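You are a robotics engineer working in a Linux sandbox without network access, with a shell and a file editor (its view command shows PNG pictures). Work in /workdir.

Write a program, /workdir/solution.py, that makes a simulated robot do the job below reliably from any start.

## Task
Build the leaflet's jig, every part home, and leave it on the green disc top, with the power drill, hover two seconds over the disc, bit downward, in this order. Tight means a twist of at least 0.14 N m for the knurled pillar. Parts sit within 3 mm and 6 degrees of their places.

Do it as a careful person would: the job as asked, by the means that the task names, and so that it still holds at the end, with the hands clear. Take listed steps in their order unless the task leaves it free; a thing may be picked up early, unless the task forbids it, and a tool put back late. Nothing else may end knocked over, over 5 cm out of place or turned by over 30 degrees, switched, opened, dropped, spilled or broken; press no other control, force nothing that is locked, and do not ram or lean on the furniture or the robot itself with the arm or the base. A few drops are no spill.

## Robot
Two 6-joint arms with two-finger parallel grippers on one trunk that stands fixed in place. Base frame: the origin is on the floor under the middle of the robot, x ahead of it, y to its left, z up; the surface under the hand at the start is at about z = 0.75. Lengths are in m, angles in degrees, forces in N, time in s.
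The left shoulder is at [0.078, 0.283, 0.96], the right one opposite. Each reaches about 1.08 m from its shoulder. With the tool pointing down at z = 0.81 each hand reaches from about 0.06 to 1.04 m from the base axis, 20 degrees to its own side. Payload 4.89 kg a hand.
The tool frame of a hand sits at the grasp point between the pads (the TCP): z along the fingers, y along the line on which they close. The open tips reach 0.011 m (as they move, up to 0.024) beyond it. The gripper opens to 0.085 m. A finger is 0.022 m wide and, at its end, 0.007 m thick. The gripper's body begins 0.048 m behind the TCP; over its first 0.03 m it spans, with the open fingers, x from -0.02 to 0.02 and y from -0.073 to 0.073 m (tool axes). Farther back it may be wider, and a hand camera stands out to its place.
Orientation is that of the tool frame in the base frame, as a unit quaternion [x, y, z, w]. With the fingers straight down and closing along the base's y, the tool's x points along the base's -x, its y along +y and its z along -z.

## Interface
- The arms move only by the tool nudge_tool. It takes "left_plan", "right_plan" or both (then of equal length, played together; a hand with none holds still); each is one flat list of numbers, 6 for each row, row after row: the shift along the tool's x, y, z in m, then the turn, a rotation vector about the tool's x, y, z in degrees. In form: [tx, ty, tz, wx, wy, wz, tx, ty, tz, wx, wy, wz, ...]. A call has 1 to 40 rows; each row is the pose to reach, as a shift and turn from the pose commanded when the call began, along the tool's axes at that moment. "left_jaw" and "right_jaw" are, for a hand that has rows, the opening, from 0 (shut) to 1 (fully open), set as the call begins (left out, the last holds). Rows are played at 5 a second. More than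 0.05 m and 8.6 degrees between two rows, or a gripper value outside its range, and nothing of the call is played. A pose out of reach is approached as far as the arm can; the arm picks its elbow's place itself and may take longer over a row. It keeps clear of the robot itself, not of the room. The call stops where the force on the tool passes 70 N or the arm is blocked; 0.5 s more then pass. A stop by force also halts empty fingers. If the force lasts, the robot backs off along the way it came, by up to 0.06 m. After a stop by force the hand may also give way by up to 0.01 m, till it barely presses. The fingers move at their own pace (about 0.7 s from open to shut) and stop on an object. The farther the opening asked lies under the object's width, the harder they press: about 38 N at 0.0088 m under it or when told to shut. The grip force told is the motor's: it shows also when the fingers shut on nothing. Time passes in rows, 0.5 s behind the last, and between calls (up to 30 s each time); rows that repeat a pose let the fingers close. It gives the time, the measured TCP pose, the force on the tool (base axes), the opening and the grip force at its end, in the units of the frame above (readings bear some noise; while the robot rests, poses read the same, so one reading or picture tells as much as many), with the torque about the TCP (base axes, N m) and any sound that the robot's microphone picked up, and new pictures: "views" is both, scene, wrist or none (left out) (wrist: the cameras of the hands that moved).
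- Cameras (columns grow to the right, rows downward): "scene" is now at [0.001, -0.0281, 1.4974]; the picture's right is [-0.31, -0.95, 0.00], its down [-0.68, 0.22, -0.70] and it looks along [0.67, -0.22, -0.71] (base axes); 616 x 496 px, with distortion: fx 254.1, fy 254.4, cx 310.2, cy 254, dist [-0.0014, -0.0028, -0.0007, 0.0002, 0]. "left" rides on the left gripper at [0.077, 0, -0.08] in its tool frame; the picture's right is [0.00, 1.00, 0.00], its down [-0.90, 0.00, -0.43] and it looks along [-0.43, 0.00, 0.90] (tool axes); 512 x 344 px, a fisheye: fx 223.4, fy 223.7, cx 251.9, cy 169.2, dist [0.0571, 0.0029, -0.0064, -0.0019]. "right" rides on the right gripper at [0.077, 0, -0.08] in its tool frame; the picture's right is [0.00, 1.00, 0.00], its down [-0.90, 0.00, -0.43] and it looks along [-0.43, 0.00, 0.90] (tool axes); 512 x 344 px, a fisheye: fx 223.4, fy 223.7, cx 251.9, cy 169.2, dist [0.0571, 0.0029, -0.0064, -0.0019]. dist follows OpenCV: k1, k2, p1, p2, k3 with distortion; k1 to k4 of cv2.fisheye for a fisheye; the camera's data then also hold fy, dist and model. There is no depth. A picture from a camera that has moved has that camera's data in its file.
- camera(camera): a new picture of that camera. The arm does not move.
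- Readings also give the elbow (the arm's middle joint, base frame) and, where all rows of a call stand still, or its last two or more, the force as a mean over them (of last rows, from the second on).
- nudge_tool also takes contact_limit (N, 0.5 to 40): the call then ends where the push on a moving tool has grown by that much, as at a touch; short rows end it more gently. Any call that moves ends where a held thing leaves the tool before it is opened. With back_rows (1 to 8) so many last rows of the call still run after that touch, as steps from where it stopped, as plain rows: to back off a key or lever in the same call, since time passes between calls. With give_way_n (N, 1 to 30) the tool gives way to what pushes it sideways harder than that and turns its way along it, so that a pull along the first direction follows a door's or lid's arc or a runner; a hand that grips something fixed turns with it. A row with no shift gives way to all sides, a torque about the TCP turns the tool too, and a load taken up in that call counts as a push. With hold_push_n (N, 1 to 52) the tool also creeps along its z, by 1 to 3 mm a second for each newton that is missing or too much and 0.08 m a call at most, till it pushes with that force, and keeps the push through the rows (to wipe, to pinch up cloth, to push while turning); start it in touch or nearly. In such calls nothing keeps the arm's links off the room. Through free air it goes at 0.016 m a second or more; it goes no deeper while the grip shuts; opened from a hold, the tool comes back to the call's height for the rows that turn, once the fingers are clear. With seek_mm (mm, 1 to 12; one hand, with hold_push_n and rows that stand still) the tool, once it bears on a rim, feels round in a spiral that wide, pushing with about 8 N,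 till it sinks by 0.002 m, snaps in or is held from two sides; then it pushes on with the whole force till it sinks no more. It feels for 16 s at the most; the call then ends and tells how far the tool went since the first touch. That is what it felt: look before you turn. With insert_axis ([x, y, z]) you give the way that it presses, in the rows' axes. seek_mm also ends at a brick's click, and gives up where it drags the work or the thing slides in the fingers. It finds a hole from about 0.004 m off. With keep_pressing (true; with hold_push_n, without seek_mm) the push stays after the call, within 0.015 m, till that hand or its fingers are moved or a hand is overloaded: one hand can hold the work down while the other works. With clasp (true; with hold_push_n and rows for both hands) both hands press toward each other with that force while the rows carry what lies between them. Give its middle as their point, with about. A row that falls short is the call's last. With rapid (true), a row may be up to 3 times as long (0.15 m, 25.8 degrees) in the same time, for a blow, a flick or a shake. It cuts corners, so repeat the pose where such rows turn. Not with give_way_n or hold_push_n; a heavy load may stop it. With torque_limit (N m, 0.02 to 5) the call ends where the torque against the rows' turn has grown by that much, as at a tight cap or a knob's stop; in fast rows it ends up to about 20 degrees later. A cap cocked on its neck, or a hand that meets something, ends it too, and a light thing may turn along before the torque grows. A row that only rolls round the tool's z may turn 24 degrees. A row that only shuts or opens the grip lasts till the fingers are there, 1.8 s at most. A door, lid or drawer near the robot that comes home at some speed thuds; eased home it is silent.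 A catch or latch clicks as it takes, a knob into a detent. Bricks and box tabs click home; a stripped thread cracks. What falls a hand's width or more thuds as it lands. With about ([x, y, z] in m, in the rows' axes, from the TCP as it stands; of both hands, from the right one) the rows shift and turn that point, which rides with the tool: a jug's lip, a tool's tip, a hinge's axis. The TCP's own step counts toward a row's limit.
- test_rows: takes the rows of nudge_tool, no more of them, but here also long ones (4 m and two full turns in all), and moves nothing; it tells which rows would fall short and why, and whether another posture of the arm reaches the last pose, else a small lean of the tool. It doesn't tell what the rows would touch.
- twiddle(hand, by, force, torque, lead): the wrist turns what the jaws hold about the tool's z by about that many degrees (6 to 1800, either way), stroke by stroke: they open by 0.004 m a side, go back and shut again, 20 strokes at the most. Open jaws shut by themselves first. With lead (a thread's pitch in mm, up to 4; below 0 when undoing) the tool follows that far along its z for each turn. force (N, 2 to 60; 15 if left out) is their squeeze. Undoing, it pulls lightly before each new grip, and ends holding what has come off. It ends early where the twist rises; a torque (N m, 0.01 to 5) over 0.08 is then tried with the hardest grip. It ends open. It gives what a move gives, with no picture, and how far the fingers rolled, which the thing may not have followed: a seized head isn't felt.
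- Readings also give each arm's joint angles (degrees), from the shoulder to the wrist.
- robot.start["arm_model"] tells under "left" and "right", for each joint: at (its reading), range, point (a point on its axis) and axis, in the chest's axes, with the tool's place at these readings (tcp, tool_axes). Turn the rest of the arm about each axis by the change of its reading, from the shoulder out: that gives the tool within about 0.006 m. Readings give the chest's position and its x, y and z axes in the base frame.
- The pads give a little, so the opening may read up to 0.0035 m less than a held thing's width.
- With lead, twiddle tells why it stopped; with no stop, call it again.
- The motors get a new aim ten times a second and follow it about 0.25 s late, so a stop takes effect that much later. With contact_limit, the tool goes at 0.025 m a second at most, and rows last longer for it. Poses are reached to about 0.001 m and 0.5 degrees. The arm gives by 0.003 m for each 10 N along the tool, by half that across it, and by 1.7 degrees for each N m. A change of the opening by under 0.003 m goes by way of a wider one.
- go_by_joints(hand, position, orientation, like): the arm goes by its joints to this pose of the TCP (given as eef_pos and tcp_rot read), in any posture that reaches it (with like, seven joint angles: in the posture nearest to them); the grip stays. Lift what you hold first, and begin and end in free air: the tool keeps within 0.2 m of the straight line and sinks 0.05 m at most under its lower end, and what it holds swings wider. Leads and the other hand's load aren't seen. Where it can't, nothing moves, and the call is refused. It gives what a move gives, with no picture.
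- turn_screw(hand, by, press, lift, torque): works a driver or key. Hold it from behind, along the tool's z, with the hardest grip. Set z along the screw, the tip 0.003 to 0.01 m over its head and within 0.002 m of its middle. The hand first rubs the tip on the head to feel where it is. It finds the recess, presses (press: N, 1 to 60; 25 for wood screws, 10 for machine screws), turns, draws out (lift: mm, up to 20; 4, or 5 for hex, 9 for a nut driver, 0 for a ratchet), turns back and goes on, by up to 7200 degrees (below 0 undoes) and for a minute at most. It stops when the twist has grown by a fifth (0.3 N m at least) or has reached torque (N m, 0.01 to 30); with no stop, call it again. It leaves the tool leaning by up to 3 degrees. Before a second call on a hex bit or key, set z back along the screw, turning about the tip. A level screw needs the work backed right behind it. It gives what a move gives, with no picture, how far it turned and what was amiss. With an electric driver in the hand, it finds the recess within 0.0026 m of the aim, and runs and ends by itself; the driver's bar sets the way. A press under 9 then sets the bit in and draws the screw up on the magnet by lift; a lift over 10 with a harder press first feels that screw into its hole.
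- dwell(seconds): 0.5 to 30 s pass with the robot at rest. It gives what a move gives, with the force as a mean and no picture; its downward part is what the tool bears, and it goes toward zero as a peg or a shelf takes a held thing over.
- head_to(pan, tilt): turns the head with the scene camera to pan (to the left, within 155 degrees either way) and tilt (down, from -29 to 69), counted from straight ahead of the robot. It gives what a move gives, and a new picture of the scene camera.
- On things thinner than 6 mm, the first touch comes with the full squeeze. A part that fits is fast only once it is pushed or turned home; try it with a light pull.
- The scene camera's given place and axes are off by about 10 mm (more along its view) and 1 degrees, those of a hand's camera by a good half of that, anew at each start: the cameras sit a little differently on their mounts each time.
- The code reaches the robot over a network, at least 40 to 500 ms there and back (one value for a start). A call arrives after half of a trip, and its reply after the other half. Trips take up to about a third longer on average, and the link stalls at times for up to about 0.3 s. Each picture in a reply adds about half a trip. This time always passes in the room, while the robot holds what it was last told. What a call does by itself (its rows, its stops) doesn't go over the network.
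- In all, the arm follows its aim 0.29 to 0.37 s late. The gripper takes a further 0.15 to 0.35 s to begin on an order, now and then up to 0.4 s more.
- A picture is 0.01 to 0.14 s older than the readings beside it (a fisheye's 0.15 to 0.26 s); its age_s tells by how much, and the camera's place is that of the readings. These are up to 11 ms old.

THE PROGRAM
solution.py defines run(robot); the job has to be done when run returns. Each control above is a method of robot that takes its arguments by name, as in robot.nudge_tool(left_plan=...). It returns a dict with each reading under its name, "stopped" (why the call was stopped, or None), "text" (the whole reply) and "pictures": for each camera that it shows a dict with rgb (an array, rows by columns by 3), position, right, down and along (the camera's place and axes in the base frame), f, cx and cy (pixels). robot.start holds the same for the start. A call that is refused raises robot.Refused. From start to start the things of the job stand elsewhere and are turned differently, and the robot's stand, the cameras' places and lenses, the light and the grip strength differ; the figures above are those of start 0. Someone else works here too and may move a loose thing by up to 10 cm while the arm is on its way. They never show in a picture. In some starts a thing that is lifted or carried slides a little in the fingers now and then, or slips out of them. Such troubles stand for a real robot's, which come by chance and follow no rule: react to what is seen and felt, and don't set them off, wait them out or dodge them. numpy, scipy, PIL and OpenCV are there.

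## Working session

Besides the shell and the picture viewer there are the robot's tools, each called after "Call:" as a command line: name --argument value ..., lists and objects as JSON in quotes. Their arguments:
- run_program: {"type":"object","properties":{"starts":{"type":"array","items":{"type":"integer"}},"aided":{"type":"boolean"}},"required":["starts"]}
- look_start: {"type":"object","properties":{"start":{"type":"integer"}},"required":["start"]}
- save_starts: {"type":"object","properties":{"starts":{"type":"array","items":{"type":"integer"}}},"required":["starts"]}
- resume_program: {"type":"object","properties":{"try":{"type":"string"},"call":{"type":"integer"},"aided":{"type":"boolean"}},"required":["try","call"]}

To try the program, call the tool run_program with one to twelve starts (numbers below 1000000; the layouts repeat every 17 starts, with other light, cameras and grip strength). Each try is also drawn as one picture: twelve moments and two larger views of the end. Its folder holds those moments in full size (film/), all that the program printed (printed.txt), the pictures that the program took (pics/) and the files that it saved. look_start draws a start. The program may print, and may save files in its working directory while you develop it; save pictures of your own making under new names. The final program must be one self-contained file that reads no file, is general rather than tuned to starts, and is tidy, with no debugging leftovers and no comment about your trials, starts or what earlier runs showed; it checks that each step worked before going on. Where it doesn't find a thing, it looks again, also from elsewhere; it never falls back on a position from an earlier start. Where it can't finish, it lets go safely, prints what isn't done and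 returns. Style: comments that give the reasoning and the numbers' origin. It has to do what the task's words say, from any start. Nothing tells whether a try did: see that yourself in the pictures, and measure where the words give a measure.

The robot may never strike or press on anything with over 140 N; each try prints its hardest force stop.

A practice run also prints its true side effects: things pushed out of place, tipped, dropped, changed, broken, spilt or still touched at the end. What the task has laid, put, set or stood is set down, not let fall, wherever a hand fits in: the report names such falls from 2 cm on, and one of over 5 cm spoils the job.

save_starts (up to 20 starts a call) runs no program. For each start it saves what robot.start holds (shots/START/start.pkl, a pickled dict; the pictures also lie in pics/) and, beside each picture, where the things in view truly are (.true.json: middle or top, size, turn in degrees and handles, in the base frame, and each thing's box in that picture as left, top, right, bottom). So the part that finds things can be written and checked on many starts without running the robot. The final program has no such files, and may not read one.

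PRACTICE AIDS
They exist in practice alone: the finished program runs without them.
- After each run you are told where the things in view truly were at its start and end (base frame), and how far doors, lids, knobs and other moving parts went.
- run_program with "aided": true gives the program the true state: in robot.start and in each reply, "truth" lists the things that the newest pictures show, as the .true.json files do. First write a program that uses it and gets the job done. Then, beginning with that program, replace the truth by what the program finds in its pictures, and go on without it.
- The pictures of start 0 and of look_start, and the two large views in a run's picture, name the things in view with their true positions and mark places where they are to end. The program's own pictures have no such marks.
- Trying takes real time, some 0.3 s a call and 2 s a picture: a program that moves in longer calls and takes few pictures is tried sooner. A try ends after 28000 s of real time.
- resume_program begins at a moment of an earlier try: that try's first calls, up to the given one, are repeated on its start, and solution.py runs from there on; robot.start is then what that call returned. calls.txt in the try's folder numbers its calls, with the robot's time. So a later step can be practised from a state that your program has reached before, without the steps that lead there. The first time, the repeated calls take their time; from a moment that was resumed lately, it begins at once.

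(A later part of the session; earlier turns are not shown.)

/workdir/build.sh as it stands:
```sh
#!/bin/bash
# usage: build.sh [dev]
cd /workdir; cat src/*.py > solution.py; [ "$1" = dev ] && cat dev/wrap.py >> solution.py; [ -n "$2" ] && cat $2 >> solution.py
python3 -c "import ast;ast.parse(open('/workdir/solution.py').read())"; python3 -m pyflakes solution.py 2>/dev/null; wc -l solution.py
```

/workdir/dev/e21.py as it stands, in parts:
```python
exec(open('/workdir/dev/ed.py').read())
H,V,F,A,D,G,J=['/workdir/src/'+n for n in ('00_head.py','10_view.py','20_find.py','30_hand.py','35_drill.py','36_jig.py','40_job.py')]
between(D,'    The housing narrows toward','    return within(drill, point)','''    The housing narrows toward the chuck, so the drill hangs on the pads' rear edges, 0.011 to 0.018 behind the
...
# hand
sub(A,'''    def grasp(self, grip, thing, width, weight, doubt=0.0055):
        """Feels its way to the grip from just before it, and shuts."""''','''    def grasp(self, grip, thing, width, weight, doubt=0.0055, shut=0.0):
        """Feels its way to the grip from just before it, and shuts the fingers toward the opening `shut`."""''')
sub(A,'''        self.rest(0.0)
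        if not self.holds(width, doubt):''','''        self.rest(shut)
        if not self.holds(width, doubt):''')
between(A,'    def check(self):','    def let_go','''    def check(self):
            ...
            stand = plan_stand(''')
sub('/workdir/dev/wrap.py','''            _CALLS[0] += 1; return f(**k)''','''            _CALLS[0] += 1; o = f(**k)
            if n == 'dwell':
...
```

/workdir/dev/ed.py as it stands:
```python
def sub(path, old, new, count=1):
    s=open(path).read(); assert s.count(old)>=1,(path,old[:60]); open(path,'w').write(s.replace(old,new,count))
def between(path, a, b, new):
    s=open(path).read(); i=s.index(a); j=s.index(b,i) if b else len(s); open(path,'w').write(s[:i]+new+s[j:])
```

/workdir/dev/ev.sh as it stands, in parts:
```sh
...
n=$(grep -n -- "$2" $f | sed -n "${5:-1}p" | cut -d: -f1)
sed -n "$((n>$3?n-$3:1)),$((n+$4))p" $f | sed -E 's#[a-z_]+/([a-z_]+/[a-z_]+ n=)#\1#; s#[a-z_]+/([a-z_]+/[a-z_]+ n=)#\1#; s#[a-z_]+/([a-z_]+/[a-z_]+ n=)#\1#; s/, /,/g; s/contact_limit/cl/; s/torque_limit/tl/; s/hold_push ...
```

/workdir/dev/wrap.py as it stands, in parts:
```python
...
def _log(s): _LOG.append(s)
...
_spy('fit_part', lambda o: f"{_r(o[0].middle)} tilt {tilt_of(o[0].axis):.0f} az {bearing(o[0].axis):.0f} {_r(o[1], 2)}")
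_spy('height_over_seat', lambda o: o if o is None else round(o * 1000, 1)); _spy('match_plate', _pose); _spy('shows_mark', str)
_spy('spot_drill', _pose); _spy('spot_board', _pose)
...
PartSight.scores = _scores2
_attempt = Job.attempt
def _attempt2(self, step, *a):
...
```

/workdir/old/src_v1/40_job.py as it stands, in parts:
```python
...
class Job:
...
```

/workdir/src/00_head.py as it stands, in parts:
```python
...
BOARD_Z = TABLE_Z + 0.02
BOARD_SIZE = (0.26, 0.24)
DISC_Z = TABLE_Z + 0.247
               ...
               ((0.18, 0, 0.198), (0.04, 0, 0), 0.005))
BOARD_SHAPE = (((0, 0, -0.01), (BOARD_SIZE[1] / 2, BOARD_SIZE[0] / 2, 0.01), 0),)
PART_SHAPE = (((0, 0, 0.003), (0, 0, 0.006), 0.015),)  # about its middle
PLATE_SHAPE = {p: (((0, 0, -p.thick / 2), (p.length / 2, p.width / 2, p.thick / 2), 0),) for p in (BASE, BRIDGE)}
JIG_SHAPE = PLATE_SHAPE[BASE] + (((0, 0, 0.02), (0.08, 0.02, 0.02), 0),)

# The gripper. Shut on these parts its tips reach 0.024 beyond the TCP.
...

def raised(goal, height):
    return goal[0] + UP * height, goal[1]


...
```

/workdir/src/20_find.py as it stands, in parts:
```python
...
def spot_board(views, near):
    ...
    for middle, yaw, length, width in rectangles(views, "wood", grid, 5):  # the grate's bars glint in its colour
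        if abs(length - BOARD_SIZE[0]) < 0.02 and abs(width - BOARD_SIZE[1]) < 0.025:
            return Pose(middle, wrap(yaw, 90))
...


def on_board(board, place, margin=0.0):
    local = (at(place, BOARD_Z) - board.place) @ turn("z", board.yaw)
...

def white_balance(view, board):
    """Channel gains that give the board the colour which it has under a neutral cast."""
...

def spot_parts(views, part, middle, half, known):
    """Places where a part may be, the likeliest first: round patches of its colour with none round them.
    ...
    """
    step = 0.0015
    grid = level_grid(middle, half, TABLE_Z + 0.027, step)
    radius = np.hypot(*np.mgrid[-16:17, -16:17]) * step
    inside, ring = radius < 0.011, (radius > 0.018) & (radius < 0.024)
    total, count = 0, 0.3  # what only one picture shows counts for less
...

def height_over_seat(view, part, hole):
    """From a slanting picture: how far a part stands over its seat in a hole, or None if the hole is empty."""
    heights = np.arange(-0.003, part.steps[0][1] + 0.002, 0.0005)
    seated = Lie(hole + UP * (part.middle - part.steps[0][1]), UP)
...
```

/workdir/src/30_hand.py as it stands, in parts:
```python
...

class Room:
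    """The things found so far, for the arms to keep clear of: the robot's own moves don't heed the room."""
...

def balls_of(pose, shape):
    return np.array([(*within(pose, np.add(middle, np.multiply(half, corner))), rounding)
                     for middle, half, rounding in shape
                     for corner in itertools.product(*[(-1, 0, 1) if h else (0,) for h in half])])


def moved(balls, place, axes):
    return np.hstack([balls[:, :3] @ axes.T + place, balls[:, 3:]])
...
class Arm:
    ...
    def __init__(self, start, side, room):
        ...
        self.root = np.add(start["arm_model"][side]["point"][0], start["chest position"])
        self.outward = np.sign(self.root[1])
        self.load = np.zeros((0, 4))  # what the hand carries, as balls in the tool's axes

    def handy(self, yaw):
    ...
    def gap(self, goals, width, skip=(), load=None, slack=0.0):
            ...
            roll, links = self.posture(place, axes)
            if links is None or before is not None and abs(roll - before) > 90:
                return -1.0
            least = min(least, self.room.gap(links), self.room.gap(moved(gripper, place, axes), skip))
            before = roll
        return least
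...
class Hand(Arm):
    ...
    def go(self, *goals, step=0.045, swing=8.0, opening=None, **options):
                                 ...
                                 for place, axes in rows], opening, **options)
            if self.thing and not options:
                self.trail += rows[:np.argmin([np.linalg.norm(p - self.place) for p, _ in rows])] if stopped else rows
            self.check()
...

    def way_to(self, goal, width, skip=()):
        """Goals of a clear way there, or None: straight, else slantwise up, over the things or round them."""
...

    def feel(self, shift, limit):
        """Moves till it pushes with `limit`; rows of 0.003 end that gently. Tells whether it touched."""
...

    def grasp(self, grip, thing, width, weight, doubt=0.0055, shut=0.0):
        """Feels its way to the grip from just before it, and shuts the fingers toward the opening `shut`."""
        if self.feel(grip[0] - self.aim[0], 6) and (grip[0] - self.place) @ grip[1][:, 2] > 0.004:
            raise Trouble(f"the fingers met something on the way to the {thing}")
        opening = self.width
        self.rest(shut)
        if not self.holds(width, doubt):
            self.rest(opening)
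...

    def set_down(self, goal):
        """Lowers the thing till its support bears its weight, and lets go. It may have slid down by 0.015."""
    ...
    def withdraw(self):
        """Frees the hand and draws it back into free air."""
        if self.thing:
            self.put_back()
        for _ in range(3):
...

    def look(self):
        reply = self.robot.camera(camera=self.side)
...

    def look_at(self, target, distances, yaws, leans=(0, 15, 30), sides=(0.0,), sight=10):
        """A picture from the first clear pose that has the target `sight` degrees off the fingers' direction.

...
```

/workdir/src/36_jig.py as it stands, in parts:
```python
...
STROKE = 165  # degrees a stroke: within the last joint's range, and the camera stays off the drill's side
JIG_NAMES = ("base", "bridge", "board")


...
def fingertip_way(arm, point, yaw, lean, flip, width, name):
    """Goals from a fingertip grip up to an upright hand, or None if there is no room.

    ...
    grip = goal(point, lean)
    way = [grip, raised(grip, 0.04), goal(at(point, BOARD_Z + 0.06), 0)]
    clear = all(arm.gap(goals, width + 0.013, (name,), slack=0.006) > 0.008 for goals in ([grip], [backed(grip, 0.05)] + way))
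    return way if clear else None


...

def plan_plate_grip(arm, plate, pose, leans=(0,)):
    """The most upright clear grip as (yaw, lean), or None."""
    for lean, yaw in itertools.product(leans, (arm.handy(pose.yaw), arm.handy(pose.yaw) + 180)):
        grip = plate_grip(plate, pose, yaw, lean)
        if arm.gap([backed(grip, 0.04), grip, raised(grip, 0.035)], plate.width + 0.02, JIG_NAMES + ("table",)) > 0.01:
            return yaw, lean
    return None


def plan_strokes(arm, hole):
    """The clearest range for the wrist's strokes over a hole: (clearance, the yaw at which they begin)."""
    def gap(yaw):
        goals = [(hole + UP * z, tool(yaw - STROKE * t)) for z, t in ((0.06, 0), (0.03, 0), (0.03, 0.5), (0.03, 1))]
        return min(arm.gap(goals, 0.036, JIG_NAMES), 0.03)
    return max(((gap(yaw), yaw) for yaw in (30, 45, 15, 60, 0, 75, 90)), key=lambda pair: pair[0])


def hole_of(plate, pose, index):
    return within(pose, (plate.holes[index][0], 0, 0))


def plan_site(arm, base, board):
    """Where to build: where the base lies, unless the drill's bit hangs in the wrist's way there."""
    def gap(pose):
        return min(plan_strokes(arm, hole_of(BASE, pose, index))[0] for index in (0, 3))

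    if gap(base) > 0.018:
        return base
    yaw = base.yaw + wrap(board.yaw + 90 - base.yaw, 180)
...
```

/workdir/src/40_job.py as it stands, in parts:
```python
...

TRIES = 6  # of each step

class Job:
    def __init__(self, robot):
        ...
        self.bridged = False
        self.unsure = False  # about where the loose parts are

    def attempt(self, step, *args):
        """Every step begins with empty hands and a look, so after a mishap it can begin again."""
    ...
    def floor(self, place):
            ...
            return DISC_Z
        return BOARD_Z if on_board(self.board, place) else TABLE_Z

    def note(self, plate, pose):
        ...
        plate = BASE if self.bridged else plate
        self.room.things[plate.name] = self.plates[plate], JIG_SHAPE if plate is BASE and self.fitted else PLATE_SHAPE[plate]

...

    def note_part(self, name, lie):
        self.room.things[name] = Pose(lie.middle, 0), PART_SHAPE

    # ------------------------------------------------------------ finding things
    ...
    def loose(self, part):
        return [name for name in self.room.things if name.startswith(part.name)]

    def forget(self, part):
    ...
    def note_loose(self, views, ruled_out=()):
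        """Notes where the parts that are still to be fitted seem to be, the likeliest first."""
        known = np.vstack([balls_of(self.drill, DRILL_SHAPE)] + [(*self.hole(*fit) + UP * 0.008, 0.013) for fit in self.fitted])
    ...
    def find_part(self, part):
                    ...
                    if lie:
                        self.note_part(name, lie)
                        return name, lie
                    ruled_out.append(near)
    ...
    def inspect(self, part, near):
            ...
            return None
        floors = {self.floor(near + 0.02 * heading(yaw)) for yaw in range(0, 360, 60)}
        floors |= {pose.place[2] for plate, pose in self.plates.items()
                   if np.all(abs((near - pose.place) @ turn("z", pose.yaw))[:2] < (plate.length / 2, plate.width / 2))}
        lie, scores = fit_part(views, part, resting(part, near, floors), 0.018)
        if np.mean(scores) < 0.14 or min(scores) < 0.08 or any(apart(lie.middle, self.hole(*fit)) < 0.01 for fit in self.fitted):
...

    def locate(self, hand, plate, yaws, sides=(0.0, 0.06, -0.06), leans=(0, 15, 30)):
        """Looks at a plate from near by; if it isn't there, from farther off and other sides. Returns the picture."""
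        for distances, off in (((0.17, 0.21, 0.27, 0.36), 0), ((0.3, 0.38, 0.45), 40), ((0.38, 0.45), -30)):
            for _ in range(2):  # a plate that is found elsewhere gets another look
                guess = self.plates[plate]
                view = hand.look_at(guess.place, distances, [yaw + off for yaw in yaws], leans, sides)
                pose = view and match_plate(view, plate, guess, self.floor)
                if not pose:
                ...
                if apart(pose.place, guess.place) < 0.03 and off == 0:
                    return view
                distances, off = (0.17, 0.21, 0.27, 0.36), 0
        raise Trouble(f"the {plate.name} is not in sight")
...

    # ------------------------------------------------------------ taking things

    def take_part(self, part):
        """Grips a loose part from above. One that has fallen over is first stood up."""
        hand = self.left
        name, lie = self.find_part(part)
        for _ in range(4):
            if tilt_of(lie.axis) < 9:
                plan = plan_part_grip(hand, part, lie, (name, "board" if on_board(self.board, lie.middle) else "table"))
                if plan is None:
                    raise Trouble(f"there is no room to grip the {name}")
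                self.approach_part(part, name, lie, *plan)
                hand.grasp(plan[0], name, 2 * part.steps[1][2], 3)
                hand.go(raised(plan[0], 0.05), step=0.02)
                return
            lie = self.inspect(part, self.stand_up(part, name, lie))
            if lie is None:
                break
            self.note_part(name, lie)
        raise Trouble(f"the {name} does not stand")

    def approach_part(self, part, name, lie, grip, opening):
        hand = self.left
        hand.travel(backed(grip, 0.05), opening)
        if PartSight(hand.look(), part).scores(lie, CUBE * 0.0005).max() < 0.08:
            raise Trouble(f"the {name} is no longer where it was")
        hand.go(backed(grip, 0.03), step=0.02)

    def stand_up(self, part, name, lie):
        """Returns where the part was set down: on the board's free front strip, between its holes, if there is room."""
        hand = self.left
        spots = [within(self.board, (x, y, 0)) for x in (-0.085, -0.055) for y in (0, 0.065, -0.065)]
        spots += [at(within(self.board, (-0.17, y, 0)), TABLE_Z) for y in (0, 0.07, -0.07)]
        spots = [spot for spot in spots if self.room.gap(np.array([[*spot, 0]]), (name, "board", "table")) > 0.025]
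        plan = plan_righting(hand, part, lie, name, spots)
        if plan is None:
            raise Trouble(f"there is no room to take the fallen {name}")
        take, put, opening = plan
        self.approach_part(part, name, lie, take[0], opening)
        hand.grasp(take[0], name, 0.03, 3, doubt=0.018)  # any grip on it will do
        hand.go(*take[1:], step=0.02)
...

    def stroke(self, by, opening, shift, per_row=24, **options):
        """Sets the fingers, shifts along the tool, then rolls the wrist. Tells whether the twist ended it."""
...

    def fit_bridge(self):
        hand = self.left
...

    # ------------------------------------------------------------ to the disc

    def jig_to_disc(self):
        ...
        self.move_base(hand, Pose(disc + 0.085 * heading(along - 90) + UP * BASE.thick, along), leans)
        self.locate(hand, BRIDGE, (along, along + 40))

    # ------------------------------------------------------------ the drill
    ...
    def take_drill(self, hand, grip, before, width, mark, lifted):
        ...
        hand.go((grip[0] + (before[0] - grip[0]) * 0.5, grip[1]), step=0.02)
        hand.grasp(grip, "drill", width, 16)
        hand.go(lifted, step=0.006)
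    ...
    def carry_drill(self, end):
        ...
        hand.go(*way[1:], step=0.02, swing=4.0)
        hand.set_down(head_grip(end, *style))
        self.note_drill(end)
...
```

```bash
cd /workdir; grep -h 'seek_mm' runs/01[5-9]*/log.txt | sed -E 's/.*(fit_[a-z]+).*p=\[[^,]*, [^,]*, ([0-9.]+)\].*g=[0-9.]+ /\1 \2 /' | cut -c1-330 | head -50; grep -h 'seek' runs/019_start24/calls.txt | head
```

```text
fit_pillar 0.8157 ['the left tool went since the first touch: [-0.0024, 0.0052, -0.0018]']
fit_bush 0.8361 ['the left tool went since the first touch: [-0.0001, -0.0002, -0.0008]', 'heard: snap', 'stopped in row 4 (left hand): it sank and bears again, or is held from two sides; the commanded pose is now the measured one']
fit_bush 0.8364 ['the left tool went since the first touch: [-0.0023, -0.0015, -0.0119]', 'heard: snap', 'stopped in row 4 (left hand): it sank and bears again, or is held from two sides; the commanded pose is now the measured one']
fit_pillar 0.8166 ['the left tool went since the first touch: [0.0017, 0.003, -0.0067]', 'stopped in row 4 (left hand): it sank and bears again, or is held from two sides; the commanded pose is now the measured one']
fit_pillar 0.8172 ['the left tool went since the first touch: [-0.002, -0.0034, -0.0059]', 'stopped in row 4 (left hand): it sank and bears again, or is held from two sides; the commanded pose is now the measured one']
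fit_bush 0.836 ['the left tool went since the first touch: [-0.0032, -0.0017, -0.0119]', 'heard: snap', 'stopped in row 4 (left hand): it sank and bears again, or is held from two sides; the commanded pose is now the measured one']
fit_bush 0.8341 ['the left tool went since the first touch: [-0.0005, -0.0002, -0.0006]', 'stopped in row 4 (left hand): it sank and bears again, or is held from two sides; the commanded pose is now the measured one']
fit_pillar 0.8151 ['the left tool went since the first touch: [0.0004, -0.0006, -0.0059]', 'stopped in row 4 (left hand): it sank and bears again, or is held from two sides; the commanded pose is now the measured one']
fit_pillar 0.8159 ['the left tool went since the first touch: [-0.0014, -0.0026, -0.0058]', 'stopped in row 4 (left hand): it sank and bears again, or is held from two sides; the commanded pose is now the measured one']
fit_bush 0.8342 ['the left tool went since the first touch: [0.0002, 0.0028, -0.0129]', 'stopped in row 4 (left hand): it sank and bears again, or is held from two sides; the commanded pose is now the measured one']
fit_bush 0.8372 ['the left tool went since the first touch: [0.0001, 0.0001, -0.0008]', 'heard: snap', 'stopped in row 4 (left hand): it sank and bears again, or is held from two sides; the commanded pose is now the measured one']
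fit_pillar 0.8125 ['the left tool went since the first touch: [0.0003, 0.0027, -0.0017]']
fit_bush 0.8352 ['the left tool went since the first touch: [-0.0015, -0.0028, -0.012]', 'heard: snap', 'stopped in row 4 (left hand): it sank and bears again, or is held from two sides; the commanded pose is now the measured one']
fit_bush 0.8365 ['the left tool went since the first touch: [-0.0013, -0.0015, -0.0119]', 'heard: snap', 'stopped in row 4 (left hand): it sank and bears again, or is held from two sides; the commanded pose is now the measured one']
fit_pillar 0.8145 ['the left tool went since the first touch: [-0.0011, -0.0005, -0.0055]', 'stopped in row 4 (left hand): it sank and bears again, or is held from two sides; the commanded pose is now the measured one']
fit_pillar 0.8176 ['the left tool went since the first touch: [-0.0001, 0.0001, -0.0054]', 'stopped in row 4 (left hand): it sank and bears again, or is held from two sides; the commanded pose is now the measured one']
fit_pillar 0.8184 ['the left tool went since the first touch: [-0.0022, -0.0003, -0.0059]', 'stopped in row 4 (left hand): it sank and bears again, or is held from two sides; the commanded pose is now the measured one']
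fit_pillar 0.818 ['the left tool went since the first touch: [-0.0032, 0.0041, -0.0006]']
fit_bush 0.8363 ['the left tool went since the first touch: [-0.0013, -0.0031, -0.0119]', 'heard: snap', 'stopped in row 4 (left hand): it sank and bears again, or is held from two sides; the commanded pose is now the measured one']
fit_bush 0.8343 ['the left tool went since the first touch: [-0.0014, -0.0016, -0.0117]', 'stopped in row 4 (left hand): it sank and bears again, or is held from two sides; the commanded pose is now the measured one']
fit_pillar 0.8151 ['the left tool went since the first touch: [0.0026, -0.001, -0.0059]', 'stopped in row 4 (left hand): it sank and bears again, or is held from two sides; the commanded pose is now the measured one']
fit_pillar 0.818 ['the left tool went since the first touch: [-0.0001, 0.0039, -0.0002]']
fit_pillar 0.816 ['the left tool went since the first touch: [-0.0024, -0.0018, -0.0059]', 'stopped in row 4 (left hand): it sank and bears again, or is held from two sides; the commanded pose is now the measured one']
fit_pillar 0.8144 ['the left tool went since the first touch: [-0.0007, -0.001, -0.0065]', 'stopped in row 4 (left hand): it sank and bears again, or is held from two sides; the commanded pose is now the measured one']
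fit_bridge 0.8222 ['the left tool went since the first touch: [0.0016, 0.001, -0.0163]', 'stopped in row 4 (left hand): it sank and bears again, or is held from two sides; the commanded pose is now the measured one']
fit_bush 0.8355 ['the left tool went since the first touch: [0.0006, 0.0001, -0.0119]', 'heard: snap', 'stopped in row 4 (left hand): it sank and bears again, or is held from two sides; the commanded pose is now the measured one']
fit_bush 0.8344 ['the left tool went since the first touch: [0.0012, 0.0026, -0.0119]', 'heard: snap', 'stopped in row 4 (left hand): it sank and bears again, or is held from two sides; the commanded pose is now the measured one']
fit_pillar 0.815 ['the left tool went since the first touch: [-0.0005, 0.0004, -0.0054]', 'stopped in row 4 (left hand): it sank and bears again, or is held from two sides; the commanded pose is now the measured one']
fit_pillar 0.8151 ['the left tool went since the first touch: [-0.0009, -0.0003, -0.0057]', 'stopped in row 4 (left hand): it sank and bears again, or is held from two sides; the commanded pose is now the measured one']
fit_pillar 0.8153 ['the left tool went since the first touch: [-0.002, -0.0027, -0.0059]', 'stopped in row 4 (left hand): it sank and bears again, or is held from two sides; the commanded pose is now the measured one']
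```

```bash
cd /workdir; for f in runs/01[5-9]*/log.txt; do grep -n 'seek_mm' $f | grep -E 'fit_pillar' | grep -E '0\.81[789][0-9]?\]' | cut -d: -f1 | while read n; do echo "== $f"; sed -n "$((n-3)),$((n+2))p" $f | sed -E 's#[a-z_]+/([a-z_]+/[a-z_]+ n=)#\1#;s#[a-z_]+/([a-z_]+/[a-z_]+ n=)#\1#; s/, /,/g' | cut -c1-200;  sed -n "1,${n}p" $f | grep 'grasp/rest' | tail -1 | cut -c1-150; done; done
```

```text
== runs/017_start4/log.txt
      match_plate [0.8203,0.1593,0.784] -91.9 [0.6,0.26,0.24,0.6]
221.1 l enter/go n=4  p=[0.8204,0.0987,0.8306] yaw=0.6 lean=0.1 F=[-0.6,-0.9,0.1] T=[0.04,-0.01,0.01] w=0.0247 g=32.7 
222.9 l feel/go n=12 {'contact_limit': 4} p=[0.8208,0.0988,0.823] yaw=0.6 lean=0.1 F=[0.1,-0.5,0.3] T=[-0.01,0.02,0.01] w=0.0247 g=32.8 ["stopped in row 6 (left hand): the force on the tool changed by
229.9 l enter/rest n=4 {'hold_push_n': 6,'seek_mm': 4} p=[0.8184,0.096,0.8172] yaw=0.5 lean=0.1 F=[-0.4,0.3,4.7] T=[0.0,-0.02,0.01] w=0.0247 g=32.8 ['the left tool went since the first touch: [-0.002,
231.7 l let_go/rest n=3 0.037 p=[0.8184,0.096,0.8172] yaw=0.5 lean=0.1 F=[-0.1,0.2,0.2] T=[0.02,-0.02,0.03] w=0.0369 g=0.1 
232.9 l fit_pillar/go n=2  p=[0.8184,0.0959,0.8114] yaw=0.5 lean=0.1 F=[0.1,-0.5,0.1] T=[0.03,0.01,0.0] w=0.0369 g=0.0 
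211.7 l fit_pillar/take_part/grasp/rest n=3 0.0 p=[0.5372, 0.203, 0.7891] yaw=0.5 lean=0.0 F=[-0.1, 0.1, 0.1] T=[-0.01, 0.03, -0.02] w=0.0247 g=33.1 
== runs/018_start4/log.txt
      match_plate [0.8144,0.1527,0.784] -92.8 [0.54,0.21,0.22,0.54]
225.7 l enter/go n=4  p=[0.8121,0.0913,0.8307] yaw=0.3 lean=0.2 F=[-0.2,0.0,-1.4] T=[-0.02,-0.04,0.03] w=0.0251 g=33.3 
227.3 l feel/go n=12 {'contact_limit': 4} p=[0.812,0.0917,0.8228] yaw=0.3 lean=0.3 F=[-0.5,-0.5,0.7] T=[-0.04,-0.03,0.03] w=0.0251 g=32.9 ["stopped in row 5 (left hand): the force on the tool changed 
230.7 l enter/rest n=4 {'hold_push_n': 6,'seek_mm': 4} p=[0.8119,0.0917,0.8176] yaw=0.3 lean=0.3 F=[-0.9,-0.3,3.7] T=[-0.09,-0.02,0.01] w=0.0251 g=32.5 ['the left tool went since the first touch: [-0.
!!!! fit pillar: the pillar did not find its hole
235.2 l put_back/go n=18  p=[0.5766,0.1989,0.9394] yaw=0.5 lean=0.1 F=[-0.7,0.0,-0.6] T=[-0.03,-0.02,-0.03] w=0.0251 g=32.7 
215.9 l fit_pillar/take_part/grasp/rest n=3 0.0 p=[0.537, 0.2021, 0.7892] yaw=0.6 lean=0.0 F=[0.1, -0.3, -0.1] T=[-0.04, -0.04, 0.03] w=0.0251 g=32.6 
== runs/018_start4/log.txt
      match_plate [0.8159,0.1534,0.784] -93.2 [0.59,0.21,0.23,0.59]
280.9 l enter/go n=4  p=[0.8127,0.0919,0.8321] yaw=-0.0 lean=0.2 F=[-1.4,0.8,-0.5] T=[-0.03,0.01,-0.01] w=0.0247 g=32.8 
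282.6 l feel/go n=12 {'contact_limit': 4} p=[0.8136,0.0919,0.8242] yaw=-0.0 lean=0.2 F=[-0.2,-0.8,-0.2] T=[0.02,-0.02,0.0] w=0.0247 g=32.9 ["stopped in row 5 (left hand): the force on the tool changed
286.8 l enter/rest n=4 {'hold_push_n': 6,'seek_mm': 4} p=[0.8112,0.0917,0.8184] yaw=0.0 lean=0.0 F=[-0.0,0.2,4.0] T=[-0.04,-0.01,0.02] w=0.0247 g=32.9 ['the left tool went since the first touch: [-0.0
!!!! fit pillar: the pillar did not find its hole
291.4 l put_back/go n=18  p=[0.5779,0.1969,0.9396] yaw=0.0 lean=0.0 F=[-0.2,0.3,-0.9] T=[-0.03,-0.01,0.0] w=0.0247 g=32.9 
271.1 l fit_pillar/take_part/grasp/rest n=3 0.0 p=[0.5377, 0.2024, 0.7902] yaw=0.0 lean=0.2 F=[-0.2, 0.2, 0.1] T=[0.03, 0.04, -0.03] w=0.0247 g=32.9 
== runs/018_start4/log.txt
      match_plate [0.8162,0.1532,0.784] -93.5 [0.53,0.19,0.21,0.53]
336.1 l enter/go n=4  p=[0.813,0.0906,0.8289] yaw=-0.1 lean=0.2 F=[0.8,0.6,-0.4] T=[0.0,0.01,-0.02] w=0.025 g=33.0 
338.3 l feel/go n=12 {'contact_limit': 4} p=[0.813,0.0914,0.8187] yaw=-0.1 lean=0.3 F=[-0.8,-3.4,0.4] T=[-0.05,0.0,-0.01] w=0.025 g=33.2 ["stopped in row 7 (left hand): the force on the tool changed b
355.6 l enter/rest n=4 {'hold_push_n': 6,'seek_mm': 4} p=[0.8096,0.0956,0.818] yaw=-0.5 lean=0.4 F=[-0.6,-0.3,5.2] T=[-0.03,0.1,0.04] w=0.025 g=32.5 ['the left tool went since the first touch: [-0.003
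!!!! fit pillar: the pillar did not find its hole
360.2 l put_back/go n=18  p=[0.5793,0.1998,0.9364] yaw=0.1 lean=0.3 F=[0.4,0.2,-0.5] T=[-0.03,-0.03,-0.01] w=0.025 g=32.8 
326.4 l fit_pillar/take_part/grasp/rest n=3 0.0 p=[0.5389, 0.2038, 0.7905] yaw=-0.1 lean=0.2 F=[-0.4, -0.1, 0.5] T=[-0.01, 0.01, 0.03] w=0.025 g=32.7 
== runs/018_start5/log.txt
      match_plate [0.859,0.2556,0.784] -94.1 [0.32,0.12,0.06,0.31]
277.1 l enter/go n=4  p=[0.8545,0.193,0.8306] yaw=29.7 lean=0.0 F=[0.1,0.6,-0.2] T=[0.0,0.0,-0.01] w=0.0242 g=33.8 
278.8 l feel/go n=12 {'contact_limit': 4} p=[0.8546,0.1925,0.8231] yaw=29.7 lean=0.2 F=[-0.6,-0.4,-0.9] T=[0.01,-0.01,0.02] w=0.0242 g=33.8 ["stopped in row 5 (left hand): the force on the tool change
296.7 l enter/rest n=4 {'hold_push_n': 6,'seek_mm': 4} p=[0.8546,0.1973,0.818] yaw=29.4 lean=0.3 F=[-0.9,-0.5,4.9] T=[0.07,-0.07,-0.02] w=0.0242 g=33.6 ['the left tool went since the first touch: [-0.
!!!! fit pillar: the pillar did not find its hole
301.2 l put_back/go n=18  p=[0.7093,0.2889,0.9379] yaw=0.6 lean=0.5 F=[-0.7,0.1,-1.1] T=[-0.01,-0.01,0.01] w=0.0242 g=33.9 
267.4 l fit_pillar/take_part/grasp/rest n=3 0.0 p=[0.5913, 0.3149, 0.7901] yaw=-0.2 lean=0.2 F=[0.1, -0.2, 0.2] T=[0.03, 0.03, 0.0] w=0.0242 g=33.9 
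```

```bash
cd /workdir; cp -r src src_v19; cat > dev/e22.py <<'E'
exec(open('/workdir/dev/ed.py').read())
H,V,F,A,D,G,J=[f'/workdir/src/{n}.py' for n in ('00_head','10_view','20_find','30_hand','35_drill','36_jig','40_job')]
# ---- head
sub(H,"BOARD_SIZE = (0.26, 0.24)","BOARD_SIZE = (0.24, 0.26)")
sub(H,"(BOARD_SIZE[1] / 2, BOARD_SIZE[0] / 2, 0.01)","(BOARD_SIZE[0] / 2, BOARD_SIZE[1] / 2, 0.01)")
sub(H,"PART_SHAPE = (((0, 0, 0.003), (0, 0, 0.006), 0.015),)  # about its middle\n",
 "PART_SHAPE = {PILLAR: (((0, 0, 0.003), (0, 0, 0.006), 0.015),), BUSH: (((0, 0, -0.003), (0, 0, 0), 0.015),)}  # about the middle\n")
sub(H,"JIG_SHAPE = PLATE_SHAPE[BASE] + (((0, 0, 0.02), (0.08, 0.02, 0.02), 0),)\n","")
sub(H,"def raised(goal",'''def covers(pose, size, points):
    """Whether points lie over or under a thing of this length and width."""
    return np.all(abs((points - pose.place) @ turn("z", pose.yaw))[..., :2] < np.divide(size, 2), -1)


def raised(goal''')
# ---- find
sub(F,"abs(length - BOARD_SIZE[0]) < 0.02 and abs(width - BOARD_SIZE[1]) < 0.025","abs(length - BOARD_SIZE[1]) < 0.02 and abs(width - BOARD_SIZE[0]) < 0.025")
between(F,"def on_board(","def white_balance","")
sub(F,"def spot_parts(views, part, middle, half, known):","def spot_parts(views, part, grid, known):")
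sub(F,'''    step = 0.0015
    grid = level_grid(middle, half, TABLE_Z + 0.027, step)
    radius = np.hypot(*np.mgrid[-16:17, -16:17]) * step
''','''    radius = np.hypot(*np.mgrid[-16:17, -16:17]) * (grid[1, 0, 0] - grid[0, 0, 0])
''')
s=open(F).read(); open(F,'w').write(s[:s.index("\n\ndef height_over_seat")])
# ---- hand
between(A,"def balls_of(","def moved(",'''def balls_of(pose, shape):
    """Balls that fill a shape so closely that no part fits between them."""
    return np.array([(*within(pose, np.add(middle, spot)), rounding) for middle, half, rounding in shape for spot in
                     itertools.product(*(np.linspace(-h, h, int(np.ceil(2 * h / (0.015 + 3 * rounding))) + 1) for h in half))])


''')
sub(A,'''        self.outward = np.sign(self.root[1])
''','''        self.outward = np.sign(self.root[1])
        self.place = None  # of the TCP
''')
sub(A,'''            if links is None or before is not None and abs(roll - before) > 90:
                return -1.0
            least = min(least, self.room.gap(links), self.room.gap(moved(gripper, place, axes), skip))
''','''            if links is not None and (before is None or abs(roll - before) < 90):
                least = min(least, self.room.gap(links))
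            elif place is not self.place:  # where the arm stands, it may be a little beyond the planning's limits
                return -1.0
            least = min(least, self.room.gap(moved(gripper, place, axes), skip))
''')
sub(A,"            if self.thing and not options:\n","            if self.thing:\n")
between(A,"    def way_to(","    def feel(",'''    def way_to(self, goal, width):
        """Goals of a clear way there, or None: straight, else slantwise up, over the things or round them."""
        ends = min(self.gap([self.now], width), self.gap([goal], width)) - 0.002
        back = heading(bearing(self.root - goal[0]))
        ways = [[goal]] + [[(at(self.place + (goal[0] - self.place) * t, goal[0][2]), goal[1]), goal] for t in (0.5, 0.35, 0.2)]
        ways += [[(at(place + back * away, max(place[2], z)), axes) for place, axes in (self.now, goal)] + [goal]
                 for z in (0.86, 0.89, 0.92, 0.96, 1.04, 1.12) for away in (0.0, 0.08, 0.16)]
        return next((way for need in (0.02, 0.008) for way in ways
                     if self.gap([self.now] + way, width) > np.clip(ends, -0.01, need)), None)

    def travel(self, goal, opening=None, **pace):
        way = self.way_to(goal, max(self.width, opening or 0))
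        if way is None:
            raise Trouble(f"the {self.side} hand has no clear way")
        self.go(*way, opening=opening, **pace)

    def carry_low(self, *goals):
        """Carries the held thing over the goals' places, slowly and close over all that lies between.

        A turned part that falls even 0.05 can roll off the table. Carried low, it stays where it slips.
        """
        balls = np.vstack([gripper_balls(self.width, 0), self.load])

        def lowest(place, axes):
            around = np.vstack([moved(balls, at(place, 0) + CLEARANCE * heading(yaw), axes) for yaw in (0, 90, 180, 270)])
            z = TABLE_Z
            while (gap := self.room.gap(around + (0, 0, z, 0))) < CLEARANCE - 1e-4:
                z += max(CLEARANCE - gap, 0.001)
            return at(place, z), axes

        rows = [lowest(*row) for row in [self.aim] + self.route([self.aim, *goals], CLEARANCE, 4.0)]
        # Each step is cleared by a little more than the last, as the thing may have slid down meanwhile.
        rows = [raised(row, 0.15 * max(row[0][2] - rows[0][0][2], 0)) for row in rows]
        self.go(rows[0], step=0.01)
        if self.gap(rows, self.width) < 0.003:
            self.travel(rows[-1])
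        elif self.go(*rows[1:], contact_limit=4):
            raise Trouble(f"the {self.thing} met something on its way")

''')
sub(A,'''    def grasp(self, grip, thing, width, weight, doubt=0.0055, shut=0.0):
        """Feels its way to the grip from just before it, and shuts the fingers toward the opening `shut`."""
''','''    def grasp(self, grip, thing, width, weight, doubt=0.0055):
        """Feels its way to the grip from just before it, and shuts the fingers.

        0.0095 under the width gives the full grip. If the thing slips, the fingers then can't snap at a part of it.
        """
''')
sub(A,"        self.rest(shut)\n","        self.rest(width - doubt - 0.004)\n")
between(A,"    def set_down(","    def look(self)",'''    def set_down(self, goal, doubt):
        """Lowers the thing over the goal till something bears its weight, and lets go if that is at the goal's height."""
        goal = self.placing(goal)
        self.go((at(goal[0], self.aim[0][2]), goal[1]), step=0.015, swing=4.0)
        if not self.feel(goal[0] - UP * 0.012 - self.aim[0], self.hold.weight):
            raise Trouble(f"nothing bears the {self.thing}")
        if self.place[2] - goal[0][2] > doubt:
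            raise Trouble(f"something lies under the {self.thing}")
        self.let_go(self.hold.opening)

    def put_back(self, higher=0.0):
        """Retraces the way that the held thing came, and sets it down where it was taken."""
        thing, grip = self.thing, self.hold.grip
        trail = list(itertools.takewhile(lambda goal: np.linalg.norm(goal[0] - self.place) > 0.02, self.trail))
        self.go(raised(self.aim, 2 * higher), *(raised(goal, higher) for goal in trail[::-1] if apart(goal[0], grip[0]) > 0.003),
                step=0.05, swing=8.5)
        self.set_down(grip, 0.04)
        self.room.things[thing] = self.hold.entry

    def withdraw(self):
        """Frees the hand and draws it back into free air. What it holds may have slid down, or sit in a hole."""
        if self.thing:
            self.put_back(0.01)
        for _ in range(3):
            if self.gap([self.now], self.width) < 0.015:
                self.go(backed(self.now, 0.04), step=0.02)

''')
sub(A,"class Room:",'''CLEARANCE = 0.008  # of a thing that is carried low: the arm cuts a corner by half of that


class Room:''')
# ---- jig plans
sub(G,'JIG_NAMES = ("base", "bridge", "board")\n','SPARE = 0.016  # the fingers open this much wider than a plate\n')
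between(G,"def plan_plate_grip(","def hole_of(",'''def plan_plate_grip(arm, plate, pose, leans=(0,)):
    """The most upright clear grip as (yaw, lean), or None."""
    skip = (plate.name, "board", "disc" if pose.place[2] > DISC_Z else "table")
    for lean, yaw in itertools.product(leans, (arm.handy(pose.yaw), arm.handy(pose.yaw) + 180)):
        grip = plate_grip(plate, pose, yaw, lean)
        if arm.gap([backed(grip, 0.04), grip, raised(grip, 0.035)], plate.width + SPARE, skip, slack=0.008) > 0.01:
            return yaw, lean
    return None


def plan_strokes(arm, hole):
    """The clearest range for the wrist's strokes over a hole: (clearance, the yaw at which they begin).

    A loose pillar doesn't count: the one nearest to the base is taken first.
    """
    def gap(yaw):
        goals = [(hole + UP * z, tool(yaw - STROKE * t)) for z, t in ((0.06, 0), (0.03, 0), (0.03, 0.5), (0.03, 1))]
        return min(arm.gap(goals, 0.036, ("base", "bridge", "board", "pillar 1", "pillar 2")), 0.03)
    return max(((gap(yaw), yaw) for yaw in (30, 45, 15, 60, 0, 75, 90)), key=lambda pair: pair[0])


''')
sub(G,'''    return within(pose, (plate.holes[index][0], 0, 0))
''','''    return within(pose, (plate.holes[index][0], 0, 0))


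def jig_shape(fitted, bridged):
    """Of the base with all that is on it."""
    pieces = [(PLATE_SHAPE[BASE], 0, 0)] + [(PLATE_SHAPE[BRIDGE], 0, BRIDGE_UP)] * bridged
    pieces += [(PART_SHAPE[part], BASE.holes[index][0], BRIDGE_UP * (part is BUSH) + part.middle - part.steps[0][1])
               for part, index in fitted]
    return [(np.add(middle, (x, 0, z)), half, rounding) for shape, x, z in pieces for middle, half, rounding in shape]
''')
sub(G,'''    way = [grip, raised(grip, 0.04), goal(at(point, BOARD_Z + 0.06), 0)]
    clear = all(arm.gap(goals, width + 0.013, (name,), slack=0.006) > 0.008 for goals in ([grip], [backed(grip, 0.05)] + way))
    return way if clear else None
''','''    upright = goal(at(point, BOARD_Z + 0.06), 0)
    ways = [grip], [backed(grip, 0.05), grip, raised(grip, 0.04), upright]
    return all(arm.gap(way, width + 0.013, (name,), slack=0.006) > 0.008 for way in ways) and (grip, upright)
''')
sub(G,'"""Goals from a fingertip grip up to an upright hand, or None if there is no room.','"""A fingertip grip and the upright hand over it, or False if there is no room.')
# ---- job
sub(J,"TRIES = 6","TRIES = 8")
sub(J,'''        self.unsure = False  # about where the loose parts are
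''','''        self.unsure = False  # about where the loose parts are
        self.hindered = False  # in the last try to grip a plate
''')
sub(J,'''        return BOARD_Z if on_board(self.board, place) else TABLE_Z
''','''        return BOARD_Z if covers(self.board, BOARD_SIZE, place) else TABLE_Z

    def supports(self, points):
        """The heights on which small parts would lie at the points: the table's, the board's or a plate's."""
        heights = [covers(pose, (plate.length, plate.width), points) * pose.place[2] for plate, pose in self.plates.items()]
        return np.max(heights + [np.where(covers(self.board, BOARD_SIZE, points), BOARD_Z, TABLE_Z)], 0)
''')
sub(J,"JIG_SHAPE if plate is BASE and self.fitted else PLATE_SHAPE[plate]","jig_shape(self.fitted, self.bridged) if plate is BASE else PLATE_SHAPE[plate]")
sub(J,'''    def note_part(self, name, lie):
        self.room.things[name] = Pose(lie.middle, 0), PART_SHAPE
''','''    def note_part(self, part, name, middle):
        self.room.things[name] = Pose(middle, 0), PART_SHAPE[part]

    def note_fitted(self, part, index, fitted=True):
        (self.fitted.add if fitted else self.fitted.discard)((part, index))
        self.note(BASE, self.plates[BASE])
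''')
sub(J,'''        return [name for name in self.room.things if name.startswith(part.name)]
''','''        """The names of the loose parts of a kind, the nearest to the base first."""
        names = [name for name in self.room.things if name.startswith(part.name)]
        return sorted(names, key=lambda name: apart(self.room.things[name][0].place, self.plates[BASE].place))
''')
between(J,'        """Notes where the parts that are still',"        self.unsure = False\n\n    def find_part",'''        """Notes the likeliest places of the parts that are still to be fitted."""
        known = np.vstack([balls_of(self.drill, DRILL_SHAPE)] + [(*self.hole(*fit) + UP * 0.008, 0.013) for fit in self.fitted])
        grid = level_grid(self.board.place + (-0.05, -0.04, 0), (0.3, 0.4), 0, 0.0015)
        grid[..., 2] = self.supports(grid) + PILLAR.middle
        for part in (PILLAR, BUSH):
            self.forget(part)
            found = [place for place in spot_parts(views, part, grid, known) if all(apart(place, other) > 0.025 for other in ruled_out)]
            for n, place in enumerate(found[:2 - sum(fit[0] is part for fit in self.fitted)]):
                self.note_part(part, f"{part.name} {n + 1}", place)
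''')
sub(J,'''                        self.note_part(name, lie)
                        return name, lie''','''                        self.note_part(part, name, lie.middle)
                        return name, lie''')
between(J,"        floors = {self.floor(near","        lie, scores = fit_part",'''        floors = set(self.supports(near + np.array([0.02 * heading(yaw) for yaw in range(0, 360, 45)])))
''')
between(J,"    def locate(self","        for distances, off in",'''    def locate(self, hand, plate):
        """Looks at a plate from near by; if it isn't there, from farther off and other sides."""
''')
sub(J,'''                view = hand.look_at(guess.place, distances, [yaw + off for yaw in yaws], leans, sides)
''','''                yaws = np.add((hand.handy(guess.yaw), -45 * hand.outward, 0), off)
                view = hand.look_at(guess.place, distances, yaws, sides=(0.0, 0.06, -0.06))
''')
sub(J,"                    return view\n                distances","                    return\n                distances")
between(J,"    # ------------------------------------------------------------ taking things","    def stroke(",'''    # ------------------------------------------------------------ taking things

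    def take_part(self, part):
        """Grips a loose part from above. One that has fallen over is first stood up."""
        hand = self.left
        name, lie = self.find_part(part)
        for _ in range(4):
            if tilt_of(lie.axis) < 9:
                plan = plan_part_grip(hand, part, lie, (name, "board" if self.floor(lie.middle) == BOARD_Z else "table"))
                if plan is None:
                    raise Trouble(f"there is no room to grip the {name}")
                self.approach_part(part, name, lie, *plan)
                hand.grasp(plan[0], name, 2 * part.steps[1][2], 3)
                return
            lie = self.inspect(part, self.stand_up(part, name, lie))
            if lie is None:
                break
            self.note_part(part, name, lie.middle)
        raise Trouble(f"the {name} does not stand")

    def approach_part(self, part, name, lie, grip, opening):
        hand = self.left
        hand.travel(backed(grip, 0.05), opening)
        if PartSight(hand.look(), part).scores(lie, CUBE * 0.0005).max() < 0.08:
            raise Trouble(f"the {name} is no longer where it was")
        hand.go(backed(grip, 0.03), step=0.02)

    def stand_up(self, part, name, lie):
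        """Returns where the part was set down: on the board's free front strip, between its holes, if there is room."""
        hand = self.left
        spots = [within(self.board, (x, y, 0)) for x in (-0.08, -0.05) for y in (-0.065, 0, 0.065)]
        spots += [at(within(self.board, (-0.17, y, 0)), TABLE_Z) for y in (-0.07, 0, 0.07)]
        spots = [spot for spot in spots if self.room.gap(np.array([[*spot, 0]]), (name, "board", "table")) > 0.03]
        plan = plan_righting(hand, part, lie, name, spots)
        if plan is None:
            raise Trouble(f"there is no room to take the fallen {name}")
        (grip, over_grip), (goal, over_goal), opening = plan
        self.approach_part(part, name, lie, grip, opening)
        hand.grasp(grip, name, 0.03, 3, doubt=0.018)  # any grip on it will do
        hand.carry_low(over_grip, over_goal, goal)
        hand.set_down(goal, 0.008)
        middle = hand.place + hand.axes[:, 2] * (TIPS - 0.004)
        hand.go(backed(hand.now, 0.05), step=0.02)
        return middle

    def take_plate(self, hand, plate, leans=(0,)):
        """Grips a plate across its middle. Returns the hand's yaw and lean."""
        if self.hindered and not self.bridged:
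            self.draw_bridge_away()
        self.hindered = True
        top = BRIDGE if self.bridged else plate  # the bridge hides most of the base
        self.locate(hand, top)
        pose = self.plates[plate]
        style = plan_plate_grip(hand, plate, pose, leans)
        if style is None:
            raise Trouble(f"there is no room to grip the {plate.name}")
        grip = plate_grip(plate, pose, *style)
        hand.travel(backed(grip, 0.05), plate.width + SPARE)
        self.confirm(hand, top)
        hand.go(backed(grip, 0.03), step=0.02)
        hand.grasp(grip, plate.name, plate.width, 6 if self.bridged else 3)
        self.hindered = False
        return style

    def draw_bridge_away(self):
        """If the bridge lies close to the base or leans on it, shut fingertips draw it to 0.085 from the base's line."""
        hand, base, near = self.left, self.plates[BASE], self.plates[BRIDGE].place
        view = hand.look_at(near, (0.24, 0.3), (0, -45, 45), (0,), sight=0)
        patches = view and rectangles([view], "bridge", level_grid(near, (0.2, 0.2), base.place[2], 0.002))
        if not patches:
            return
        middle, yaw, _, _ = max(patches, key=lambda patch: patch[2] * patch[3])
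        aside = (middle - base.place) @ heading(base.yaw + 90)
        if abs(aside) < 0.075:
            shift = heading(base.yaw + 90) * (np.copysign(0.085, aside) - aside)
            hand.travel((middle + UP * (TIPS + 0.055), tool(hand.handy(yaw))), 0.0)
            if hand.feel(-UP * 0.065, 4):
                hand.go((hand.place + shift, hand.axes), step=0.002, hold_push_n=6)
                self.note(BRIDGE, Pose(at(middle + shift, self.floor(middle + shift) + BRIDGE.thick), yaw))
            hand.go(raised(hand.now, 0.06), step=0.02)

    def move_base(self, hand, end, leans=(0,)):
        """Carries the base, with all that is on it, to a pose."""
        yaw, lean = self.take_plate(hand, BASE, leans)
        goal = plate_grip(BASE, end, hand.handy(end.yaw), lean)
        if end.place[2] > DISC_Z:
            hand.go(raised(hand.now, 0.025), step=0.015)
            hand.travel(raised(goal, 0.02), swing=6.0)
        else:
            hand.carry_low(goal)
        hand.set_down(goal, 0.012)
        self.note(BASE, Pose(end.place, self.plates[BASE].yaw + hand.handy(end.yaw) - yaw))
        hand.go(backed(hand.now, 0.05), step=0.02)

    # ------------------------------------------------------------ building the jig

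    def enter(self, goal, push):
        """Lowers what the hand holds into the jig, from over the goal, which has it on the rim."""
        hand = self.left
        goal = hand.placing(goal)
        hand.go((at(goal[0], hand.aim[0][2]), goal[1]), step=0.015)
        if not hand.feel(goal[0] - UP * 0.021 - hand.aim[0], 4):
            raise Trouble(f"the {hand.thing} met nothing")
        rim = max(goal[0][2], hand.place[2])  # what has slid in the fingers touches sooner
        if rim - hand.place[2] < 0.003:
            hand.rest(rows=4, hold_push_n=push, seek_mm=4)
            hand.check()
        if rim - hand.place[2] < 0.003:
            raise Trouble(f"the {hand.thing} did not go in")

    def over_seat(self, part, index, push=0):
        """Feels with shut fingertips how far a part stands over its seat, and may press it. None: it isn't there."""
        hand = self.left
        seated = self.hole(part, index) + UP * (part.steps[-1][1] - part.steps[0][1] + finger_reach(0))
        hand.travel((seated + UP * 0.018, tool(hand.handy(self.plates[BASE].yaw))), 0.0)
        touched = hand.feel(-UP * 0.024, 4)
        if touched and push:
            hand.rest(rows=5, hold_push_n=push)
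        height = hand.place[2] - seated[2]
        hand.go(raised(hand.now, 0.03), step=0.015)
        return height if touched else None

    def in_hole(self, part, index):
        """Whether a part that was let go in its hole earlier is still in it."""
        if (part, index) in self.fitted:
            height = self.over_seat(part, index)
            self.note_fitted(part, index, height is not None and height < part.steps[0][1] - 0.003)
        return (part, index) in self.fitted

    def fit_pillar(self, index):
        hand = self.left
        for plate in (BRIDGE, BASE):
            self.locate(hand, plate)
        site = plan_site(hand, self.plates[BASE], self.board)
        if site is not self.plates[BASE]:
            self.move_base(hand, site)
            self.locate(hand, BASE)
        hole = self.hole(PILLAR, index)
        gap, yaw = plan_strokes(hand, hole)
        if gap < 0.005:
            raise Trouble("the wrist has no room to turn the pillar")
        on_rim = hole + UP * grip_height(PILLAR), tool(yaw)
        # The tips then stay 0.0035 over the base, and the pads cover the knurl from the thread's start to its seat.
        grip = raised(on_rim, 0.0015 - PILLAR.steps[0][1])
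        if self.in_hole(PILLAR, index):
            hand.travel(raised(grip, 0.05), 0.04)
            hand.feel(-UP * 0.05, 6)
        else:
            self.take_part(PILLAR)
            hand.carry_low(on_rim)
            self.confirm(hand, BASE)
            self.enter(on_rim, 6)
            hand.let_go(0.037)
            self.note_fitted(PILLAR, index)
            hand.go((at(hand.place, grip[0][2]), hand.axes), step=0.01)
        try:
            self.screw(hand.now)
        finally:
            hand.rest(0.04)
            hand.go(raised(hand.now, 0.045), step=0.02)
        height = self.over_seat(PILLAR, index)
        if height is None or height > 0.002:
            raise Trouble("the pillar is not down on the base")

''')
between(J,"    def fit_bridge(","    # ------------------------------------------------------------ to the disc",'''    def bridge_is_on(self):
        """At any other height than its own in the jig, less than half of the bridge's outline would fit."""
        hand, base = self.left, self.plates[BASE]
        view = hand.look_at(base.place, (0.2, 0.24, 0.3), (hand.handy(base.yaw), -45, 0))
        pose = view and match_plate(view, BRIDGE, Pose(base.place + UP * BRIDGE_UP, base.yaw), self.floor, 0.55)
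        if pose:
            self.bridged = True
            self.note(BRIDGE, pose)
        return self.bridged

    def fit_bridge(self):
        hand = self.left
        self.forget(PILLAR)
        if self.unsure and self.bridge_is_on():
            return
        self.locate(hand, BASE)
        self.take_plate(hand, BRIDGE)
        base = self.plates[BASE]
        goal = plate_grip(BRIDGE, Pose(base.place + UP * BRIDGE_UP, base.yaw), hand.handy(base.yaw))
        # The bridge would hide the base from above, so the last look is from beside it, on the side that it comes from.
        beside = 0.08 * heading(base.yaw + 90)
        hand.carry_low((goal[0] + beside * np.sign(beside @ (hand.place - base.place)), goal[1]))
        self.confirm(hand, BASE)
        hand.carry_low(goal)
        self.enter(raised(goal, PILLAR.steps[2][1] - PILLAR.steps[2][0]), 8)
        hand.rest(rows=5, hold_push_n=10)
        if abs(hand.place[2] - hand.placing(goal)[0][2]) > 0.0025:
            raise Trouble("the bridge does not go down over the pins")
        hand.let_go(BRIDGE.width + SPARE)
        self.note(BRIDGE, Pose(at(base.place, self.floor(base.place) + BRIDGE.thick), base.yaw))
        hand.go(raised(hand.now, 0.045), step=0.02)
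        if not self.bridge_is_on():
            raise Trouble("the bridge is not on the pillars")

    def fit_bush(self, index):
        hand = self.left
        self.locate(hand, BRIDGE)
        hand.heard = ""
        if not self.in_hole(BUSH, index):
            self.take_part(BUSH)
            on_rim = self.hole(BUSH, index) + UP * grip_height(BUSH), tool(hand.handy(self.plates[BRIDGE].yaw))
            hand.carry_low(on_rim)
            self.confirm(hand, BRIDGE)
            self.enter(on_rim, 8)
            # The fingers open before the hand rises: even a light pull unclicks the bush.
            hand.let_go(0.036)
            self.note_fitted(BUSH, index)
            hand.go(raised(hand.now, 0.035), step=0.02)
        height = self.over_seat(BUSH, index, push=18)
        if height is None or height > (0.002 if "snap" in hand.heard else 0.001):
            raise Trouble("the bush did not click in")

''')
sub(J,"        self.locate(hand, BRIDGE, (along, along + 40))\n","        self.locate(hand, BRIDGE)\n")
sub(J,'hand.grasp(grip, "drill", width, 16)','hand.grasp(grip, "drill", width, 16, doubt=0.01)')
sub(J,"hand.set_down(head_grip(end, *style))","hand.set_down(head_grip(end, *style), 0.018)")
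W='/workdir/dev/wrap.py'
sub(W,"_spy('height_over_seat', lambda o: o if o is None else round(o * 1000, 1)); ","")
sub(W,"_attempt = Job.attempt",'''_over_seat = Job.over_seat
def _over_seat2(self, *a, **k):
    out = _over_seat(self, *a, **k); _log(f"      over_seat {out if out is None else round(out * 1000, 2)}"); return out
Job.over_seat = _over_seat2
_attempt = Job.attempt''')
E
python3 dev/e22.py && ./build.sh dev; grep -n 'on_board\|JIG_NAMES\|JIG_SHAPE\|shut=' src/*.py
```

```text
1814 solution.py
```

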